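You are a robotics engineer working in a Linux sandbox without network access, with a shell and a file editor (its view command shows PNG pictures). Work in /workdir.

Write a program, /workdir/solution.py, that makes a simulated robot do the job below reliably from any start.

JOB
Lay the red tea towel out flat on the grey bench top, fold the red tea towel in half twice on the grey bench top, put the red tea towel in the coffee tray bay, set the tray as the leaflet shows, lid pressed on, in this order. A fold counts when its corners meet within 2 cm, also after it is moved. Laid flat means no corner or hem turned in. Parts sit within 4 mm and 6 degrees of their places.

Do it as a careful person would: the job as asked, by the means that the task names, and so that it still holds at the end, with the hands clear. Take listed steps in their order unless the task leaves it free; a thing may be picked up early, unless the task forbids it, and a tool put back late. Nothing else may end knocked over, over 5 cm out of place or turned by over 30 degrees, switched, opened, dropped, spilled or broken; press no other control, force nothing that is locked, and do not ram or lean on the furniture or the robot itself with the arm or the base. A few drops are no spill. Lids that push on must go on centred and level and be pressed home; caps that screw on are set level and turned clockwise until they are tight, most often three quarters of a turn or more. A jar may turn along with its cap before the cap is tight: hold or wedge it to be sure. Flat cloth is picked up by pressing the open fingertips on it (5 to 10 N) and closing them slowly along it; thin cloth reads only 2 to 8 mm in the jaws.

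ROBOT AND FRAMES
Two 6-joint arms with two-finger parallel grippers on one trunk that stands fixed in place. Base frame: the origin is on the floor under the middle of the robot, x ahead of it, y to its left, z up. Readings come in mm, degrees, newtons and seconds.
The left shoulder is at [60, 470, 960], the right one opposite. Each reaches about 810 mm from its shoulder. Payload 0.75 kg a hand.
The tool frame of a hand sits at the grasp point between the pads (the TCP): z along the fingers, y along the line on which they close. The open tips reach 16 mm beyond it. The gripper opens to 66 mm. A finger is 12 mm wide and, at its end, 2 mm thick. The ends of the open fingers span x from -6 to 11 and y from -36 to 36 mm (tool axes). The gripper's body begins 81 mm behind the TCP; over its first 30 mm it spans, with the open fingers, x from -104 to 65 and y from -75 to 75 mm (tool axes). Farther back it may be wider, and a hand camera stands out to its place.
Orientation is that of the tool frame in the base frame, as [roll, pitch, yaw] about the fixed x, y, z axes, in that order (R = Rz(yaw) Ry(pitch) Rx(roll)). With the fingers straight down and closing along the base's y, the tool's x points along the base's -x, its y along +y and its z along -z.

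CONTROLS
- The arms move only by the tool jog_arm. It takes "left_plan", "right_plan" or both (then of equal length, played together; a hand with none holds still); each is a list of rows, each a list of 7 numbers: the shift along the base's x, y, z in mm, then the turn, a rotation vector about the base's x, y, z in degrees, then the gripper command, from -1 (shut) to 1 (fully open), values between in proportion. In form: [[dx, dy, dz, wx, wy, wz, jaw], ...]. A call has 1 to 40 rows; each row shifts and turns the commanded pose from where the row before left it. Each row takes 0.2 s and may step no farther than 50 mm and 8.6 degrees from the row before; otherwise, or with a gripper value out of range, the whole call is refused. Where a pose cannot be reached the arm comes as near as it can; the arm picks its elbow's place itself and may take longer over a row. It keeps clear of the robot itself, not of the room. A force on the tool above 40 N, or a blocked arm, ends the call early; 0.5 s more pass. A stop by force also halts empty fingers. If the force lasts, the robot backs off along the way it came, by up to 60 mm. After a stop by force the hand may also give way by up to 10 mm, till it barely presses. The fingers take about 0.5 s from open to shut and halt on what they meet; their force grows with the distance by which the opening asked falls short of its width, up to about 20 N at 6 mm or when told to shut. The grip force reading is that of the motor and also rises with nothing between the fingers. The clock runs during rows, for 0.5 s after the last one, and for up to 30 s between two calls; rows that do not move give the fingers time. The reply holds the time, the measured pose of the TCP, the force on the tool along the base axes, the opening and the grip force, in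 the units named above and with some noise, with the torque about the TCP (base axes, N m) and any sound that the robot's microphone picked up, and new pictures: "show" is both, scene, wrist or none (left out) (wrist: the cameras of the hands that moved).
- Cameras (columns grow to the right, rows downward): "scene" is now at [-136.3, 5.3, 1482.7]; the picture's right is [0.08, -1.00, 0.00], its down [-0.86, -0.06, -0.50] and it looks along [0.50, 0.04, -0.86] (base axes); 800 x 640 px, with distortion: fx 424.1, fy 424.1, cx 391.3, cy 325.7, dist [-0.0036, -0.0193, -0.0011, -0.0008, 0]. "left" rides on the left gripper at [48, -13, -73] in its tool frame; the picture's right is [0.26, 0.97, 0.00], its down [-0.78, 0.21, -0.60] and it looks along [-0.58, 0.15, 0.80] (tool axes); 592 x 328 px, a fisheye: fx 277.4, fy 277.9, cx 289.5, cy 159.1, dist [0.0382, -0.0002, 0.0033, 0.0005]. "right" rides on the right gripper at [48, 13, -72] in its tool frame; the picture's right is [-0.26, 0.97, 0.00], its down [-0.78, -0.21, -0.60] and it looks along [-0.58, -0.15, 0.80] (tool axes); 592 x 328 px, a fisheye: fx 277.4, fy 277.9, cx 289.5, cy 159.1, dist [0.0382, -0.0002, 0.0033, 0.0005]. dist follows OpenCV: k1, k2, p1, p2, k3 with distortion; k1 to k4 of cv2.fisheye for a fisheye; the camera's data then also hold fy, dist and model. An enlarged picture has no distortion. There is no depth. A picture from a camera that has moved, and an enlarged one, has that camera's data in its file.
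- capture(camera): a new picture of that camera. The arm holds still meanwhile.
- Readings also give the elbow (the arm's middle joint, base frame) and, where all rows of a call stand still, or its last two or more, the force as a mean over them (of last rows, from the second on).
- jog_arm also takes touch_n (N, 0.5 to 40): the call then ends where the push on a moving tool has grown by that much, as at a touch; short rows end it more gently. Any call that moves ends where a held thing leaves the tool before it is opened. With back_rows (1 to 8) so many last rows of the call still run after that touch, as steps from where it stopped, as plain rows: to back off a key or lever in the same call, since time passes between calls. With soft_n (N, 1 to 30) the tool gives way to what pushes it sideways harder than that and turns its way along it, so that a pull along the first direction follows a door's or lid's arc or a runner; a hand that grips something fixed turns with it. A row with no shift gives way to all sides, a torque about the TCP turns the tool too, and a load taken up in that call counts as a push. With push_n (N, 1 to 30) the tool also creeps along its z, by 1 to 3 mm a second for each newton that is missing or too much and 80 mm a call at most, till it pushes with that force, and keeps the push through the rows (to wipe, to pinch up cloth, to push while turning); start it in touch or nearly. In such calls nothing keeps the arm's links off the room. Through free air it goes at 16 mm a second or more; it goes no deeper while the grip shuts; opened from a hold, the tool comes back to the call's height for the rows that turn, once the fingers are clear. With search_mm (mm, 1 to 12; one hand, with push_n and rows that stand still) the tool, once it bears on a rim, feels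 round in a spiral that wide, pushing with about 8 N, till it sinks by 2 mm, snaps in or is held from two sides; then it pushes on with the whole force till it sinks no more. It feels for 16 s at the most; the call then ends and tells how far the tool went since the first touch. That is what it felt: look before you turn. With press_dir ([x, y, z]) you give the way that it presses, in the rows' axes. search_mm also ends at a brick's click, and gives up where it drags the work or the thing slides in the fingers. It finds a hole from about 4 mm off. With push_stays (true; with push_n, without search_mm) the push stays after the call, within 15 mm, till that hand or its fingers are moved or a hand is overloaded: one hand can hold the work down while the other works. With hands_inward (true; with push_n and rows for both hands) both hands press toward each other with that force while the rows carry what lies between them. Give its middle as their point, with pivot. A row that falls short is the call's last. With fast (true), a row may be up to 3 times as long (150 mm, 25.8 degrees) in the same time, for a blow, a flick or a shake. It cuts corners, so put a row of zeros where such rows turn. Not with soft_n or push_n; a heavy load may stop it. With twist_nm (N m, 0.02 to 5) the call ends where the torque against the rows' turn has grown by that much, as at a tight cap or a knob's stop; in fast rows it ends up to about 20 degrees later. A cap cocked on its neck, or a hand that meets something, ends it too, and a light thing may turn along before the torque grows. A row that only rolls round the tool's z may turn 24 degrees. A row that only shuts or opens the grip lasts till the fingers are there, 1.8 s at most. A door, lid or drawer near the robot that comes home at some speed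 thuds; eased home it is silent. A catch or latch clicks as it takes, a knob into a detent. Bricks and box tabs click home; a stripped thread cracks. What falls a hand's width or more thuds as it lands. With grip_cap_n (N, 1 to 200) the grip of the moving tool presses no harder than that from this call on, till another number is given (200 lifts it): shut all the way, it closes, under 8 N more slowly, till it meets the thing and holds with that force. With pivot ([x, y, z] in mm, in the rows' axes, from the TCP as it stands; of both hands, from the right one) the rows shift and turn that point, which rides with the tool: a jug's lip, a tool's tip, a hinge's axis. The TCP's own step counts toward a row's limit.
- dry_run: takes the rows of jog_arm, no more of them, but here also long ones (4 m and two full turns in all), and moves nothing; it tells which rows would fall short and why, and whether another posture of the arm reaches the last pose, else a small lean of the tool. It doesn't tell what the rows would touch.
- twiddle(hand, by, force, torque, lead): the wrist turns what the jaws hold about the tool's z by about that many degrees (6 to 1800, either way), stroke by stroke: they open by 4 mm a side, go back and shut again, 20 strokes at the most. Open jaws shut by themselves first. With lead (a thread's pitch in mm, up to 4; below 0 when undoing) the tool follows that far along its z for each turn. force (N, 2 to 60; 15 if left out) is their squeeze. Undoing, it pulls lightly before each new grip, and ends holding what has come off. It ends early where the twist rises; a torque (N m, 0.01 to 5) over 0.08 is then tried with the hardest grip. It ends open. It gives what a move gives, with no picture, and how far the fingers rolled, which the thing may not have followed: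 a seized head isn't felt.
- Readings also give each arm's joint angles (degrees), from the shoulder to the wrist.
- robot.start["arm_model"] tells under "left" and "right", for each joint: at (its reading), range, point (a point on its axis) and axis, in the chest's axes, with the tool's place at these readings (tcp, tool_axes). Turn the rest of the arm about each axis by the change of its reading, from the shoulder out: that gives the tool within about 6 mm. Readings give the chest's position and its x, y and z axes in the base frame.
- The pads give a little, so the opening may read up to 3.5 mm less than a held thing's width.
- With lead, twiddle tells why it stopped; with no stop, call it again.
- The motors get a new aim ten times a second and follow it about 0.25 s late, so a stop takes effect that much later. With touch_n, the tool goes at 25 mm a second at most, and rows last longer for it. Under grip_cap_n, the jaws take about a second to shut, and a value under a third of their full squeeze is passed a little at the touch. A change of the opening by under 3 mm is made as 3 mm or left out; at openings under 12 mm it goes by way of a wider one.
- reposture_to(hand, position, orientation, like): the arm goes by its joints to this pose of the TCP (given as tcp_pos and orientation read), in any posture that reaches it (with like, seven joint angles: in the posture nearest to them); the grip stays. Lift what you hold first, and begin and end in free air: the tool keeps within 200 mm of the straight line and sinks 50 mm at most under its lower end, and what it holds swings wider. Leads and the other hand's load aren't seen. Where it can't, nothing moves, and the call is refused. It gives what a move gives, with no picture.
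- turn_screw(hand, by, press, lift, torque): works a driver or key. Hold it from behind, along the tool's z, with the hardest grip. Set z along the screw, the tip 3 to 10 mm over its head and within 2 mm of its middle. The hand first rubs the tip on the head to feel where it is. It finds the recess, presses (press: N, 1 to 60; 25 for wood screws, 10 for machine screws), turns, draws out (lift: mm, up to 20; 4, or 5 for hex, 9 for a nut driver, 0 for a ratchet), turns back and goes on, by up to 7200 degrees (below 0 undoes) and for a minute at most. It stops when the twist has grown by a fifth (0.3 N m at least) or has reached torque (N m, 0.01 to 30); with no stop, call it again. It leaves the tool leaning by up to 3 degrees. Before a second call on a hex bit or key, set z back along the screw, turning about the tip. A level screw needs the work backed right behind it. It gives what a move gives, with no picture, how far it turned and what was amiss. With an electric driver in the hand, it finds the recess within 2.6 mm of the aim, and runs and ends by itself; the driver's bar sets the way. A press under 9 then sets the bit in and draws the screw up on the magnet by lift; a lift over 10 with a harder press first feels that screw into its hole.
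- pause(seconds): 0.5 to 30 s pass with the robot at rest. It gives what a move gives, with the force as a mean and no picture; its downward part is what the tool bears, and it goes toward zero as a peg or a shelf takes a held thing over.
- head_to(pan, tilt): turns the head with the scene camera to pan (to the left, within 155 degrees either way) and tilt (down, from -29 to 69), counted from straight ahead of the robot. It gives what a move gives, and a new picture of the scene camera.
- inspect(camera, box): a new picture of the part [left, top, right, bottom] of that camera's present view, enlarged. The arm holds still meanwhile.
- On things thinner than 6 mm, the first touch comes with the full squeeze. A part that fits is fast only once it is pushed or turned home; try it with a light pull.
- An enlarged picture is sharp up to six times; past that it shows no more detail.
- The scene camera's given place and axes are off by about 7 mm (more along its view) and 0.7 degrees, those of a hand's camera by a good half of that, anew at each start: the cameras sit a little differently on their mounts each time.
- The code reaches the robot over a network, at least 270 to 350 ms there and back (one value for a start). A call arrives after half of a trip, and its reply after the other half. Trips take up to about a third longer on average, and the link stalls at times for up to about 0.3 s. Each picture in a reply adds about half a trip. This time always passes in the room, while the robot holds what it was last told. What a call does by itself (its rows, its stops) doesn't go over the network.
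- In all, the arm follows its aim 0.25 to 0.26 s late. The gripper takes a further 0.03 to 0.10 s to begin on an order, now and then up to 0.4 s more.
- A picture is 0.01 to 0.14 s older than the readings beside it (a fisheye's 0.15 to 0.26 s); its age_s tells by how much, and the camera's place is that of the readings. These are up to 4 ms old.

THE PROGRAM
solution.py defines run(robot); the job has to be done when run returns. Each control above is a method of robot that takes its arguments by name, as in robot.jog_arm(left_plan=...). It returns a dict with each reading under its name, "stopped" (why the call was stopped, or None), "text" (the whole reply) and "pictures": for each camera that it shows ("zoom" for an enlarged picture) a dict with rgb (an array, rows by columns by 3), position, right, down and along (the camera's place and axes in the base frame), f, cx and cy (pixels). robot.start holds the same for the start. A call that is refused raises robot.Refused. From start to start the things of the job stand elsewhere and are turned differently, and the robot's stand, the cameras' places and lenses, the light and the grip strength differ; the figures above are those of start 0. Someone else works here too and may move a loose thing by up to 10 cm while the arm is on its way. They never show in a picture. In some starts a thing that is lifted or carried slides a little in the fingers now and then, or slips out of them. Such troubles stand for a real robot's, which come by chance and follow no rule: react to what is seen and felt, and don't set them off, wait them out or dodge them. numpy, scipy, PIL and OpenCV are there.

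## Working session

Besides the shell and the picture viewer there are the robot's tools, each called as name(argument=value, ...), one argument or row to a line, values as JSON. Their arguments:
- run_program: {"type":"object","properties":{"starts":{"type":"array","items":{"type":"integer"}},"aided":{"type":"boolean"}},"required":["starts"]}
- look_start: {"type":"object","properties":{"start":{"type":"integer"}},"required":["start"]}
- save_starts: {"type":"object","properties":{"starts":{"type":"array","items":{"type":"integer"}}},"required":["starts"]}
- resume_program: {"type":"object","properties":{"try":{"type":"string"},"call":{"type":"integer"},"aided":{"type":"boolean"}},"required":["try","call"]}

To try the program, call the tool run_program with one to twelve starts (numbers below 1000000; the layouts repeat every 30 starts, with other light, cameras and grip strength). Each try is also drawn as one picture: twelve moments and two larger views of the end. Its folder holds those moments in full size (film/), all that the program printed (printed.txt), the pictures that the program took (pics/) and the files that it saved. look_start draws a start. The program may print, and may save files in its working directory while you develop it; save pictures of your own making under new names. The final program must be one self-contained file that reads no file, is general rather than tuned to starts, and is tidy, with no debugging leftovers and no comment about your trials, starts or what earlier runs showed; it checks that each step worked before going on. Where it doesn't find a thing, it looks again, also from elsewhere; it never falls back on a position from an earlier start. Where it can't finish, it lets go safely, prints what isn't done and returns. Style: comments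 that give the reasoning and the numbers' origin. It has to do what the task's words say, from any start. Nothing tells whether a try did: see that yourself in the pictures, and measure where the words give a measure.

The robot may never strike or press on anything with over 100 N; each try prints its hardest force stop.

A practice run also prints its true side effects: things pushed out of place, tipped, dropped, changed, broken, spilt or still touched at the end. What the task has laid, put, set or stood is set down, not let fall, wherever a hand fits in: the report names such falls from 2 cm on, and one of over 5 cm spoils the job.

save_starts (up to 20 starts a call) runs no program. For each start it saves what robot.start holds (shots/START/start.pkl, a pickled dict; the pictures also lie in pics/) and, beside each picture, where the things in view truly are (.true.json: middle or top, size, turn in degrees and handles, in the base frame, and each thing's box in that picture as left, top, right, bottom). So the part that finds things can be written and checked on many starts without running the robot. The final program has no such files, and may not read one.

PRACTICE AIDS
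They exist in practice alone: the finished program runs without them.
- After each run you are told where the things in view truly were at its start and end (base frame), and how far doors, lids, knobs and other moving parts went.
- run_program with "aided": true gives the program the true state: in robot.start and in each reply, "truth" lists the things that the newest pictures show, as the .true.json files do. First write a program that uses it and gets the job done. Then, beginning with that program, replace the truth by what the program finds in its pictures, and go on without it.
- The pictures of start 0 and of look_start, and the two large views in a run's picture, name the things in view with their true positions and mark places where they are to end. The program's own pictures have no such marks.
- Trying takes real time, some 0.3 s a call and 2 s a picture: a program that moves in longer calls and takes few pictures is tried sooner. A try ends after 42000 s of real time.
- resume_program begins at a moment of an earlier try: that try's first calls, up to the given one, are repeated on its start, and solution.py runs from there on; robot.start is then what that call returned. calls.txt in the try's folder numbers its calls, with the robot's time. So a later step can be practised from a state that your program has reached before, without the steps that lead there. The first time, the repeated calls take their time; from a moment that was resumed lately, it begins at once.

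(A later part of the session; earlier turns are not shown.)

View /workdir/tmp/m.png

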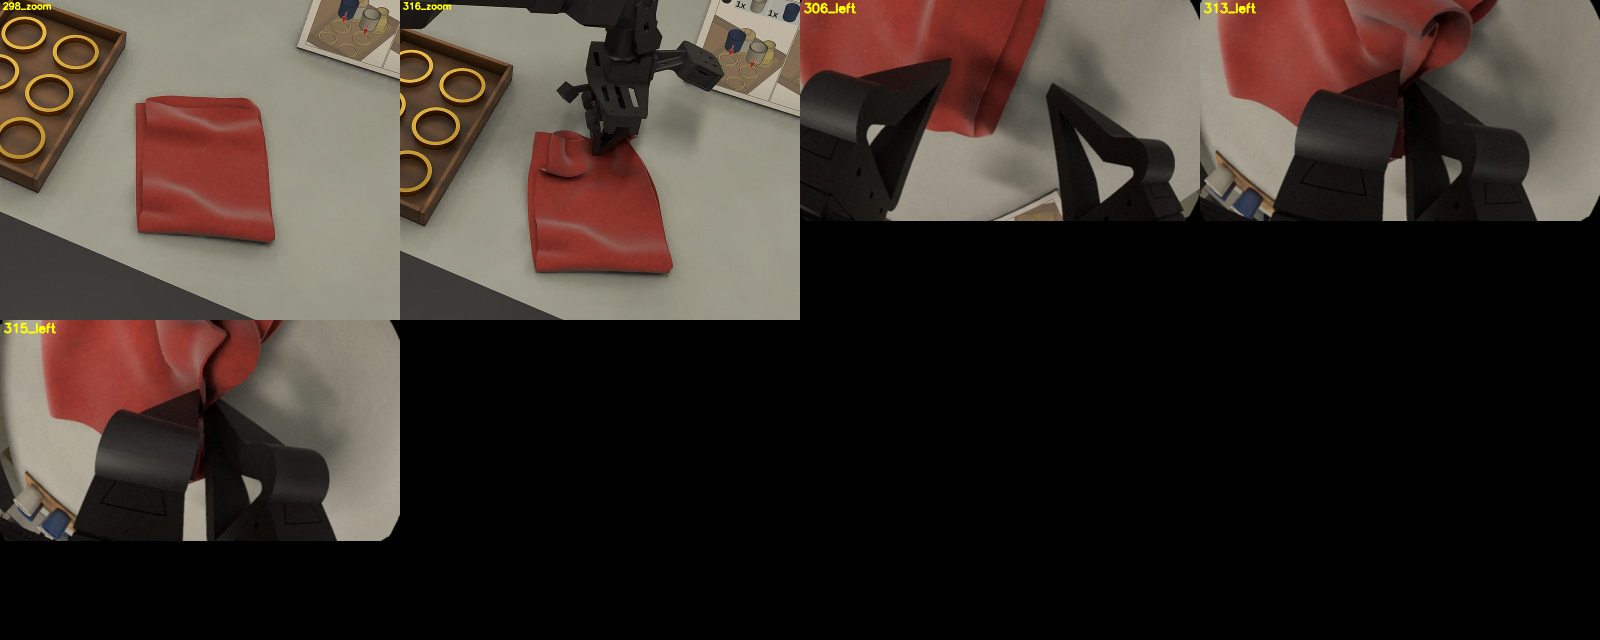

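```bash
cd /workdir; ls; ls dev; wc -l dev/*.py
```

```text
__pycache__
b.sh
be.sh
dev
last.sh
pics
runs
shots
show.sh
solution.py
start0
tmp
z.sh
core.py
dbg.py
e.py
lay.py
lib0.py
pinch.py
towel.py
towel_old.py
vis.py
wrap.py
  347 dev/core.py
   25 dev/dbg.py
   12 dev/e.py
  155 dev/lay.py
  163 dev/lib0.py
   90 dev/pinch.py
  169 dev/towel.py
  150 dev/towel_old.py
   46 dev/vis.py
    5 dev/wrap.py
 1162 total
```

```bash
cd /workdir; cat dev/core.py
```

```text
import copy

import cv2
import numpy as np
from scipy import ndimage
from scipy.optimize import least_squares
from scipy.spatial import cKDTree
from scipy.spatial.transform import Rotation

# ---------------------------------------------------------------------------
# Geometry (mm, degrees, base frame)
# ---------------------------------------------------------------------------

UP = np.array([0.0, 0.0, 1.0])


def vec(*a):
    return np.array(a, float)


def unit(v):
    v = np.asarray(v, float)
    return v / (np.linalg.norm(v) + 1e-12)


def flat(v):
    return vec(v[0], v[1], 0)


def at_height(p, z):
    return vec(p[0], p[1], z)


def dist(a, b):
    """Distance as seen from above."""
    return float(np.hypot(a[0] - b[0], a[1] - b[1]))


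def heading(v):
    return float(np.degrees(np.arctan2(v[1], v[0])))


def toward(deg):
    return vec(np.cos(np.radians(deg)), np.sin(np.radians(deg)), 0)


def wrap(deg):
    return (deg + 180) % 360 - 180


def turn(axis, deg):
    return Rotation.from_rotvec(unit(axis) * deg, degrees=True).as_matrix()


def about_y(deg):
    return turn([0, 1, 0], deg)


def about_z(deg):
    return turn(UP, deg)


def rotation_vector(R):
    return Rotation.from_matrix(R).as_rotvec(degrees=True)


def between(R0, R1, t):
    return Rotation.from_rotvec(rotation_vector(R1 @ R0.T) * t, degrees=True).as_matrix() @ R0


def down(camera_side):
    """Fingers straight down, the hand camera (tool x) toward the given heading."""
    return about_z(camera_side + 180) @ about_y(180)


def leaning(R, way, deg):
    """R with the fingertips swung toward the horizontal direction `way`."""
    return turn(np.cross(flat(way), UP), deg) @ R


# ---------------------------------------------------------------------------
# Cameras
# ---------------------------------------------------------------------------

class View:
    """One picture with the geometry of the camera that took it."""

    def __init__(self, pic):
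        self.rgb = np.ascontiguousarray(pic["rgb"])
        self.position = np.array(pic["position"], float)
        self.axes = np.column_stack([pic["right"], pic["down"], pic["along"]]).astype(float)
        self.f = vec(pic["f"], pic.get("fy", pic["f"]))
        self.centre = vec(pic["cx"], pic["cy"])
        self.k = np.array(pic.get("dist", np.zeros(5)), float)
        self.fisheye = pic.get("model") == "fisheye"

    def corrected(self, error):
        """The same picture from a camera shifted (mm) and turned (degrees) about its own axes."""
        view = copy.copy(self)
        view.position = self.position + self.axes @ error[:3]
        view.axes = self.axes @ Rotation.from_rotvec(error[3:], degrees=True).as_matrix()
        return view

    def _bend(self, xy):
        x, y = xy[..., 0], xy[..., 1]
        k1, k2, p1, p2, k3 = self.k
        r2 = x * x + y * y
        s = 1 + r2 * (k1 + r2 * (k2 + r2 * k3))
        return np.stack([x * s + 2 * p1 * x * y + p2 * (r2 + 2 * x * x),
                         y * s + p1 * (r2 + 2 * y * y) + 2 * p2 * x * y], -1)

    def _spread(self, t):
        return 1 + sum(k * t ** (2 * i + 2) for i, k in enumerate(self.k))

    def pixel(self, points):
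        d = (np.asarray(points, float) - self.position) @ self.axes
        if self.fisheye:
            r = np.hypot(d[..., 0], d[..., 1]) + 1e-9
            t = np.arctan2(r, d[..., 2])
            xy = d[..., :2] * (t * self._spread(t) / r)[..., None]
        else:
            xy = self._bend(d[..., :2] / np.maximum(d[..., 2:], 1e-3))
        return self.centre + self.f * xy

    def ray(self, uv):
        seen = (np.asarray(uv, float) - self.centre) / self.f
        if self.fisheye:
            r = np.linalg.norm(seen, axis=-1, keepdims=True) + 1e-9
            t = r
            for _ in range(6):
                t = r / self._spread(t)
            d = np.concatenate([seen / r * np.sin(t), np.cos(t)], -1)
        else:
            xy = seen
            for _ in range(6):
                xy = xy + seen - self._bend(xy)
            d = np.concatenate([xy, np.ones_like(xy[..., :1])], -1)
            d /= np.linalg.norm(d, axis=-1, keepdims=True)
        return d @ self.axes.T

    def on_level(self, uv, z):
        d = self.ray(uv)
        return self.position + d * ((z - self.position[2]) / np.minimum(d[..., 2], -1e-3))[..., None]


# ---------------------------------------------------------------------------
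# Arms
# ---------------------------------------------------------------------------

# Link lengths and the upper arm's crank, as robot.start["arm_model"] gives them.
UPPER_ARM, FOREARM, HAND, CRANK = 305.9, 300.0, 200.0, 11.31
TIP = 16.0          # the fingertips reach this far beyond the TCP
TIPS = vec(4, 0, TIP)
# Outline of a finger's end as its camera sees it (tool axes, y from the jaw's face), measured in a hand picture.
FINGER = np.array([[13.2, 8.5, -4], [9, 1, TIP], [9, 0.3, TIP], [-1, 0.3, TIP], [-5.4, 0.3, -9]])
FULL_WIDTH = 66.0
# Half the play that friction leaves between aim and reading in waist, shoulder and elbow.
PLAY = vec(0.25, 0.58, 0.48)


class Arm:
    """One arm. Every move is planned from the measured pose, with the joints' play taken up."""

    def __init__(self, bot, name):
        self.bot, self.name = bot, name
        self.side = 1 if name == "left" else -1
        self.shoulder = vec(60, 470 * self.side, 960)
        self.slack = np.zeros(3)    # the side of its play on which each joint rests, -1 to 1
        self.press = 0.0            # how far the command lies below a surface that the hand bears on
        self.jaw = 1.0 if self.width > 30 else -1.0
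        self.camera_error = np.zeros(6)

    p = property(lambda self: np.array(self.bot.now[self.name + "_tcp_pos"], float))
    R = property(lambda self: Rotation.from_euler("xyz", self.bot.now[self.name + "_orientation"], degrees=True).as_matrix())
    tips = property(lambda self: self.p + self.R @ TIPS)
    width = property(lambda self: self.bot.now[self.name + "_gripper_width"])
    force = property(lambda self: np.array(self.bot.now[self.name + "_ft_force"], float))

    def bearing(self, p):
        return heading(np.asarray(p) - self.shoulder)

    def radial(self, p, pitch, roll=0):
        """The tool in the arm's own plane: pitch 0 is level, 90 down; roll 0 has the camera below."""
        return about_z(self.bearing(p)) @ about_y(90 + pitch) @ about_z(roll)

    def joints(self, p, R):
        """Waist, shoulder, elbow, forearm roll, wrist pitch and wrist roll for a pose."""
        w = p - HAND * R[:, 2] - self.shoulder
        d = min(np.linalg.norm(w), UPPER_ARM + FOREARM - 0.01)
        lift = np.degrees(np.arccos((UPPER_ARM ** 2 + d * d - FOREARM ** 2) / (2 * UPPER_ARM * d)))
        bend = np.degrees(np.arccos((d * d - UPPER_ARM ** 2 - FOREARM ** 2) / (2 * UPPER_ARM * FOREARM)))
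        waist = heading(w)
        shoulder = np.degrees(np.arctan2(np.hypot(w[0], w[1]), w[2])) - lift - CRANK
        M = (about_z(waist) @ about_y(shoulder + bend + CRANK)).T @ R
        pitch, roll = np.degrees(np.arccos(np.clip(M[2, 2], -1, 1))), heading(M[:, 2])
        N = (about_z(roll) @ about_y(pitch)).T @ M
        return vec(waist, shoulder, bend + CRANK, roll, pitch, heading(N[:, 0]))

    def pose(self, q):
        waist = about_z(q[0])
        fore = waist @ about_y(q[1] + q[2])
        R = fore @ about_z(q[3]) @ about_y(q[4]) @ about_z(q[5])
        upper = waist @ about_y(q[1] + CRANK)
        return self.shoulder + UPPER_ARM * upper[:, 2] + FOREARM * fore[:, 2] + HAND * R[:, 2], R

    def reaches(self, p, R):
        """True with a few degrees in hand at the shoulder (70), elbow and wrist (126, 175) limits."""
        q = self.joints(p, R)
        return q[1] < 66 and q[2] > 28 and abs(q[3]) < 168 and 8 < q[4] < 121 and abs(q[5]) < 168

    def _aim(self, p, R, slack):
        """The command that brings the arm to rest at a pose, given its sag and its play."""
        q = self.joints(p, R)
        q[:3] += vec(0, -0.0022 * dist(p, self.shoulder), -0.5) + PLAY * slack
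        return self.pose(q)

    def aims(self, way):
        """Commands for the present pose and for each (p, R) of a way."""
        p0, R0 = self.p, self.R
        out = [self._aim(p0 - self.press * UP, R0, self.slack)]
        self.press = 0.0
        for p, R in way:
            p, R = np.asarray(p, float), R0 if R is None else R
            t = 1 - min(1.0, 15 / (np.linalg.norm(p - p0) + 1e-6))
            change = (self.joints(p, R) - self.joints(p0 + (p - p0) * t, between(R0, R, t)))[:3]
            self.slack = np.where(np.abs(change) > 0.09, np.sign(change), self.slack)
            out.append(self._aim(p, R, self.slack))
            p0, R0 = p, R
        return out

    def arc(self, p, R, n=8, start=None):
        """Waypoints along which all joints turn evenly, so that the wrist never flips."""
        q0, q1 = self.joints(*(start or (self.p, self.R))), self.joints(p, R)
        return [self.pose(q0 + (q1 - q0) * t) for t in np.linspace(0, 1, n + 1)[1:]]

    def move(self, *way, **how):
        return self.bot.move({self: way}, **how)

    def go(self, p, R=None, **how):
        return self.move((p, R), **how)

    def bear(self, p, R, **how):
        """Aim at a pose below a surface: the soft arm then presses with about 1.3 N for each mm."""
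        reply = self.go(p, R, **how)
        self.press = 0.0 if reply["stopped"] else max(0.0, self.p[2] - p[2])
        return reply

    def settle(self, p, R, within=1.5, tries=4, **how):
        """Go to a pose and correct until the reading agrees with it."""
        for _ in range(tries):
            self.go(p, R, **how)
            if np.linalg.norm(self.p - p) < within:
                break

    def rows(self, rows, **options):
        self.jaw = rows[-1][6]
        return self.bot.call("jog_arm", **{self.name + "_plan": np.array(rows, float).tolist()}, **options)

    def grip(self, width, **options):
        return self.rows([[0, 0, 0, 0, 0, 0, jaw_for(width)]], **options)

    def swing(self, p, R, **how):
        return self.move(*self.arc(p, R), **how)

    def look(self):
        return View(self.bot.call("capture", camera=self.name)["pictures"][self.name]).corrected(self.camera_error)

    def calibrate(self):
        """Find the open fingertips in the hand's picture and put its camera right by them.

        The fingers are dark, so this needs something lighter behind them; it tells whether that was so."""
        self.camera_error = np.zeros(6)
        view = self.look()
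        light = np.log(cv2.GaussianBlur(view.rgb.max(2).astype(np.float32), (0, 0), 0.7) + 10)
        points, seen, search = [], [], 26
        for side in (-1, 1):
            outline = self.p + ((FINGER + [0, self.width / 2, 0]) * [1, side, 1]) @ self.R.T
            uv = view.pixel(outline)
            left, top = origin = np.floor(uv.min(0)).astype(int) - 5
            columns, rows = np.ceil(uv.max(0)).astype(int) + 6 - origin
            edge = np.zeros((rows, columns), np.float32)
            for a, b in zip(uv[:-1], uv[1:]):
                outward = 1.5 * side * unit([a[1] - b[1], b[0] - a[0]])
                for point in np.linspace(a, b, 2 * int(np.linalg.norm(b - a)) + 2):
                    for sign in (1, -1):
                        edge[tuple(np.round(point + sign * outward - origin).astype(int)[::-1])] += sign
            window = light[top - search:top + rows + search, left - search:left + columns + search]
            _, contrast, _, at = cv2.minMaxLoc(cv2.matchTemplate(window, edge / edge.clip(0).sum(), cv2.TM_CCORR))
            if contrast < 0.4:
                return False
            points.append(outline[2])
            seen.append(uv[2] + at - search)
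        likely = vec(2.5, 2.5, 4, 0.35, 0.35, 0.35)     # the size of the mount's errors, as specified
        self.camera_error = least_squares(
            lambda e: np.concatenate([(view.corrected(e).pixel(points) - seen).ravel(), e / likely]), np.zeros(6)).x
        return True


def jaw_for(width):
    return float(np.clip(2 * width / FULL_WIDTH - 1, -1, 1))


class Bot:
    """The robot with its latest readings."""

    def __init__(self, robot):
        self.robot = robot
        self.now = dict(robot.start)
        self.scene = View(robot.start["pictures"]["scene"]) if "scene" in robot.start.get("pictures", {}) else None
        self.left, self.right = Arm(self, "left"), Arm(self, "right")

    def call(self, control, **arguments):
        reply = getattr(self.robot, control)(**arguments)
        self.now.update(reply)
        if "scene" in reply.get("pictures", {}):
            self.scene = View(reply["pictures"]["scene"])
        return reply

    def move(self, ways, step=35, twist=7.5, width=None, **options):
        """Move one arm or both in step through their waypoints; `step` is mm per 0.2 s row."""
        aims = {arm: arm.aims(way) for arm, way in ways.items()}
        plans = {arm: [] for arm in ways}
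        for i in range(len(next(iter(ways.values())))):
            legs = {arm: np.concatenate([a[i + 1][0] - a[i][0], rotation_vector(a[i + 1][1] @ a[i][1].T)])
                    for arm, a in aims.items()}
            n = int(np.ceil(max(max(np.linalg.norm(leg[:3]) / step, np.linalg.norm(leg[3:]) / twist, 1)
                                for leg in legs.values())))
            for arm, leg in legs.items():
                if width is not None:
                    arm.jaw = jaw_for(width)
                plans[arm] += [(leg / n).tolist() + [arm.jaw]] * n
        for first in range(0, len(next(iter(plans.values()))), 40):
            reply = self.call("jog_arm", **{arm.name + "_plan": rows[first:first + 40] for arm, rows in plans.items()},
                              **options)
            if reply["stopped"]:
                break
        return reply

    def zoom(self, point, size):
        """An enlarged picture, `size` scene pixels wide, around a point."""
        rows, columns = self.scene.rgb.shape[:2]
        half = np.minimum(vec(size, 0.8 * size), vec(columns, rows)) / 2
        middle = np.clip(self.scene.pixel(point), half, vec(columns, rows) - half)
        box = [int(a) for a in (*(middle - half), *(middle + half))]
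        return View(self.call("inspect", camera="scene", box=box)["pictures"]["zoom"])
```

```bash
cd /workdir; cat dev/towel.py dev/pinch.py
```

```text
# ---------------------------------------------------------------------------
# The towel
# ---------------------------------------------------------------------------

BENCH = 740.0
HELD = 0.8


def red(view):
    """Red cloth: green and blue both far under red and close to each other, unlike wood."""
    r, g, b = np.moveaxis(cv2.GaussianBlur(view.rgb, (0, 0), 0.8).astype(np.float32) + 4, -1, 0)
    mask = (r - g > 0.17 * r) & (np.abs(g - b) < 0.33 * (r - g)) & (r > 35)
    return cv2.morphologyEx(mask.astype(np.uint8), cv2.MORPH_OPEN, np.ones((3, 3), np.uint8))


def outlines(mask, least=150):
    """Outlines of the patches of a mask, the largest first."""
    found = cv2.findContours(mask, cv2.RETR_EXTERNAL, cv2.CHAIN_APPROX_NONE)[0]
    return [c[:, 0].astype(float) for c in sorted(found, key=cv2.contourArea, reverse=True)
            if cv2.contourArea(c) >= least]


def meet(origins, rays):
    """The point nearest to some rays, and by how much the farthest of them misses it."""
    across = [np.eye(3) - np.outer(d, d) for d in rays]
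    point = np.linalg.solve(sum(across), sum(A @ o for A, o in zip(across, origins)))
    return point, max(np.linalg.norm(A @ (point - o)) for A, o in zip(across, origins))


def hanging_outline(view, plumb):
    """The outline of the hanging towel, on the upright plane through `plumb` that faces the camera."""
    facing = unit(flat(plumb - view.position))
    for outline in outlines(red(view)):
        d = view.ray(outline)
        points = view.position + d * ((plumb - view.position) @ facing / np.maximum(d @ facing, 0.05))[:, None]
        if np.hypot(*(points - plumb)[:, :2].T).min() < 90:
            return points
    return None


def lowest(points):
    return points[points[:, 2] < points[:, 2].min() + 1].mean(0)



class Corner:
    """A vertex of the towel's outline with the directions of the two edges that leave it."""

    def __init__(self, ring, i):
        n = len(ring)
        self.index, self.tip = i, ring[i]
        self.legs, middles = [], []
        for way in (1, -1):
            leg = ring[(i + way * np.arange(5, 28)) % n]
            along = np.linalg.svd(leg - leg.mean(0))[2][0]
            self.legs.append(along * np.sign(along @ (leg[-1] - leg[0])))
            middles.append(leg.mean(0))
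        self.angle = float(np.degrees(np.arccos(np.clip(self.legs[0] @ self.legs[1], -1, 1))))
        self.inward = unit(sum(self.legs))
        self.point = self.tip
        if 40 < self.angle < 140:
            self.point = meet(middles, self.legs)[0]
        self.blunt = dist(self.point, self.tip)


class Spread:
    """The towel as it lies on the bench: its outline, a point every 2 mm, and the corners of that."""

    def __init__(self, view):
        outline = view.on_level(outlines(red(view))[0], BENCH + 2)
        outline = ndimage.gaussian_filter1d(outline, 1.5, axis=0, mode="wrap")
        run = np.concatenate([[0], np.cumsum(np.linalg.norm(np.diff(outline, axis=0), axis=1))])
        ring = np.column_stack([np.interp(np.arange(0, run[-1], 2), run, outline[:, k]) for k in range(3)])
        self.area = cv2.contourArea(ring[:, :2].astype(np.float32), oriented=True)
        self.ring = ring = ring if self.area > 0 else ring[::-1]
        self.area = abs(self.area)
        back, on = ring - np.roll(ring, 12, 0), np.roll(ring, -12, 0) - ring
        bend = np.degrees(np.arctan2(np.cross(back, on)[:, 2], (back * on).sum(1)))
        peaks = (bend == ndimage.maximum_filter1d(bend, 25, mode="wrap")) & (bend > 35)
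        self.corners = [Corner(ring, i) for i in np.flatnonzero(peaks)]


def upright(arm, spot, closing, later=0):
    """Fingers closing along a level direction, leaning about it only as far as the reach demands."""
    side = heading(closing) + 90
    if abs(wrap(side + later / 2 - arm.bearing(spot))) < 90:
        side += 180
    outward = toward(side) * np.sign(toward(side) @ (spot - arm.shoulder))
    for lean in range(0, 46, 5):
        R = leaning(down(side), outward, lean)
        if all(arm.reaches(at_height(spot, BENCH - 4) - TIP * R[:, 2], leaning(R, closing, tilt)) for tilt in (-9, 6)):
            return R
    return None


def travel(arm, p, R, height=880):
    """A way to a pose: straight up to a height that clears everything on the bench, across, and down."""
    start = at_height(arm.p, max(arm.p[2], height)), arm.R
    return [start, *arm.arc(at_height(p, max(p[2], height)), R, start=start), (p, R)]


def hold_pose(arm):
    p = vec(350, 30 * arm.side, 1480)
    return p, arm.radial(p, -15)


def catch_pose(arm, p):
    return about_z(-20 * arm.side) @ arm.radial(p, -25, 180)


def wait_pose(arm):
    p = at_height(arm.shoulder + 420 * toward(-38 * arm.side), 1150)
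    return p, catch_pose(arm, p)


def catch(bot, arm, holder):
    """Take the lowest corner of the hanging towel."""
    plumb = holder.p
    bot.call("pause", seconds=1)
    points = hanging_outline(bot.zoom(at_height(plumb, 1130), 380), plumb)
    tip = at_height(plumb, lowest(points)[2]); L('scene tip',lowest(points))
    R = catch_pose(arm, tip)
    ahead = unit(flat(R[:, 2]))
    across = np.cross(UP, ahead)
    origins, rays = [], []
    for side in (-1, 1):
        arm.go(tip - 105 * ahead + 55 * side * across, R, width=FULL_WIDTH)
        view = arm.look()
        origins.append(view.position)
        rays.append(unit(lowest(hanging_outline(view, tip)) - view.position))
    tip, miss = meet(origins, rays)
    C=corners(bot); L('tip',tip,'miss %.1f'%miss,'true',C[np.argmin(C[:,2])],'length %.0f'%(plumb[2]-tip[2]))
    arm.go(tip - 50 * ahead - 22 * UP, R)
    points = hanging_outline(arm.look(), tip)
    low = lowest(points)
    band = points[(np.abs(points[:, 2] - low[2] - 22) < 3) & (np.hypot(*(points - low)[:, :2].T) < 70)] @ across
    grasp = low + across * ((band.min() + band.max()) / 2 - low @ across) + 20 * UP - 4 * ahead
    L('low',low,'width %.0f'%np.ptp(band),'grasp',grasp)
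    arm.move((grasp - 45 * UP - 30 * ahead, R), (grasp - 45 * UP, R), (grasp - 15 * UP, R), step=20)
    arm.go(grasp, R, step=8); arm.look()
    arm.grip(0); st(arm,'caught'); arm.look(); C=corners(bot); L('  corner in tool',(C[np.argmin(C[:,2])]-arm.p)@arm.R)
    if arm.width > HELD:
        return plumb[2] - tip[2]
    arm.grip(FULL_WIDTH)
    arm.go(tip - 105 * ahead - 30 * UP, R)
    return None



def park_pose(arm):
    p = vec(330, 560 * arm.side, 1060)
    return p, down(arm.bearing(p) + 180)


def park(bot, *arms):
    bot.move({arm: [(at_height(arm.p, max(arm.p[2], 900)), None)]
              + arm.arc(*park_pose(arm), start=(at_height(arm.p, max(arm.p[2], 900)), arm.R)) for arm in arms}, step=45)


def tilted(arm, p, R, lean):
    return p, leaning(R, toward(arm.bearing(p)), lean)


def hem_spot(corner, leg, along=30, inside=12):
    """A pinch across a hem next to its corner: where, and the line of closing."""
    e = corner.legs[leg]
    n = np.cross(UP, e) * np.sign(np.cross(UP, e) @ corner.inward)
    return corner.point + along * e + inside * n, n


PRESS = dict(push_n=6, press_dir=[0, 0, -1])


def at_level(points, z):
    return np.concatenate([points[..., :2], np.broadcast_to(z, points.shape[:-1])[..., None]], -1)


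class Hem:
    """Where to pinch a hem: `along` mm from its corner, the inner finger `depth` mm onto the cloth."""

    def __init__(self, corner, leg, other_leg, along=22, depth=24):
        self.corner, self.leg, self.other_leg = flat(corner), unit(flat(leg)), unit(flat(other_leg))
        self.inward = np.cross(UP, self.leg) * np.sign(np.cross(UP, self.leg) @ self.other_leg)
        self.along, self.depth = along, depth

    width = property(lambda self: self.depth + 13)
    spot = property(lambda self: self.corner + self.along * self.leg + (self.depth - self.width / 2) * self.inward)

    def seen(self, view, reach, level=lambda p: BENCH + 2):
        """The corner as a picture shows it; `level` gives the bench's height in that camera's frame."""
        a, b = np.mgrid[-80:81, -80:81]
        wedge = self.corner + a[..., None] * self.leg + b[..., None] * self.other_leg
        uv = view.pixel(at_level(wedge, level(wedge))).astype(np.float32)
        cloth = red(view)
        light = view.rgb.max(2)
        bare = (light > 0.4 * np.percentile(light, 90)) & (cloth == 0)
        votes = cloth.astype(np.float32) - cv2.erode(bare.astype(np.uint8), np.ones((3, 3), np.uint8))
        votes = cv2.remap(votes, uv[..., 0], uv[..., 1], cv2.INTER_LINEAR)
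        gain = votes[::-1, ::-1].cumsum(0).cumsum(1)[::-1, ::-1] - 0.1 * (a * a + b * b)
        best = np.unravel_index(np.argmax(np.where(np.maximum(abs(a), abs(b)) <= reach, gain, -np.inf)), a.shape)
        im=np.dstack([np.clip(-votes,0,1)*200,np.clip(-votes,0,1)*200,abs(votes)*200]).astype(np.uint8); im[best[0]]=im[:,best[1]]=(0,255,0); dbg(im)
        return wedge[best]


def tips(arm):
    return arm.tips


def still(arm, n):
    return [[0, 0, 0, 0, 0, 0, arm.jaw]] * n


def level_fingers(arm, inward):
    """Roll the pressed hand from its inner finger over until the outer one touches too."""
    arm.rows(still(arm, 6), **PRESS)
    arm.rows([[0, 0, 0, *(0.8 * np.cross(inward, UP)), arm.jaw]] * 23, twist_nm=0.15, **PRESS)


def close_on_cloth(arm, inward, sweep=1.0):
    """Close slowly under pressure. The hand follows so that the inner finger keeps its place."""
    widths = np.append(np.linspace(arm.width, 12, 7), [0, 0, 0])
    arm.rows(still(arm, 8) + [[*(sweep * less / 2 * inward), *(0.07 * np.cross(inward, UP)), jaw_for(width)]
                              for less, width in zip(-np.diff(widths), widths[1:])], **PRESS)


def holding(arm):
    return arm.width > HELD


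def pinch(bot, hems, Rs=None):
    """Pinch hems, {arm: Hem}, and raise them a little. Returns each corner's offset from its fingertips."""
    Rs = dict(Rs) if Rs else {arm: upright(arm, hem.spot, hem.inward) for arm, hem in hems.items()}
    def over(arm, height, tilt=0):
        R = leaning(Rs[arm], hems[arm].inward, tilt)
        return at_height(hems[arm].spot, height) - R @ TIPS, R
    bot.move({arm: travel(arm, *over(arm, BENCH + 40, -9)) for arm in hems}, width=FULL_WIDTH, step=45)
    shifts = {}
    for arm, hem in hems.items():
        ok=arm.calibrate(); L('   calibrated',ok,arm.camera_error)
        shifts[arm] = hem.seen(arm.look(), 30) - hem.corner; L('   coarse',shifts[arm])
        hem.corner = hem.corner + shifts[arm]
    for arm, hem in hems.items():
        t=bot.now['clock']
        arm.move(over(arm, BENCH + 25, -9), over(arm, BENCH + 10, -9), step=12, width=hem.width + 6)
        level_fingers(arm, hem.inward); L('   level %.1f'%(rotation_vector(arm.R@Rs[arm].T)@np.cross(hem.inward,UP)),tips(arm))
        Rs[arm], touch = arm.R, tips(arm)[2]
        slope = arm.R[2, 1] * flat(arm.R[:, 1])
        for attempt in range(3):
            arm.move((arm.p + 20 * UP, None), over(arm, touch + 14), step=12, width=hem.width)
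            centre = tips(arm); c0=hem.corner
            hem.corner = hem.seen(arm.look(), 25, lambda p: touch + (p - centre) @ slope); L('   fine',hem.corner-c0)
            arm.settle(*over(arm, touch + 6), step=8); L('   off aim',arm.p-over(arm,touch+6)[0])
            close_on_cloth(arm, hem.inward); st(arm,'closed')
            arm.go(arm.p + 22 * UP, step=8); st(arm,'raised, %.1f s'%(bot.now['clock']-t))
            if holding(arm):
                break
        else:
            return None
    return shifts
```

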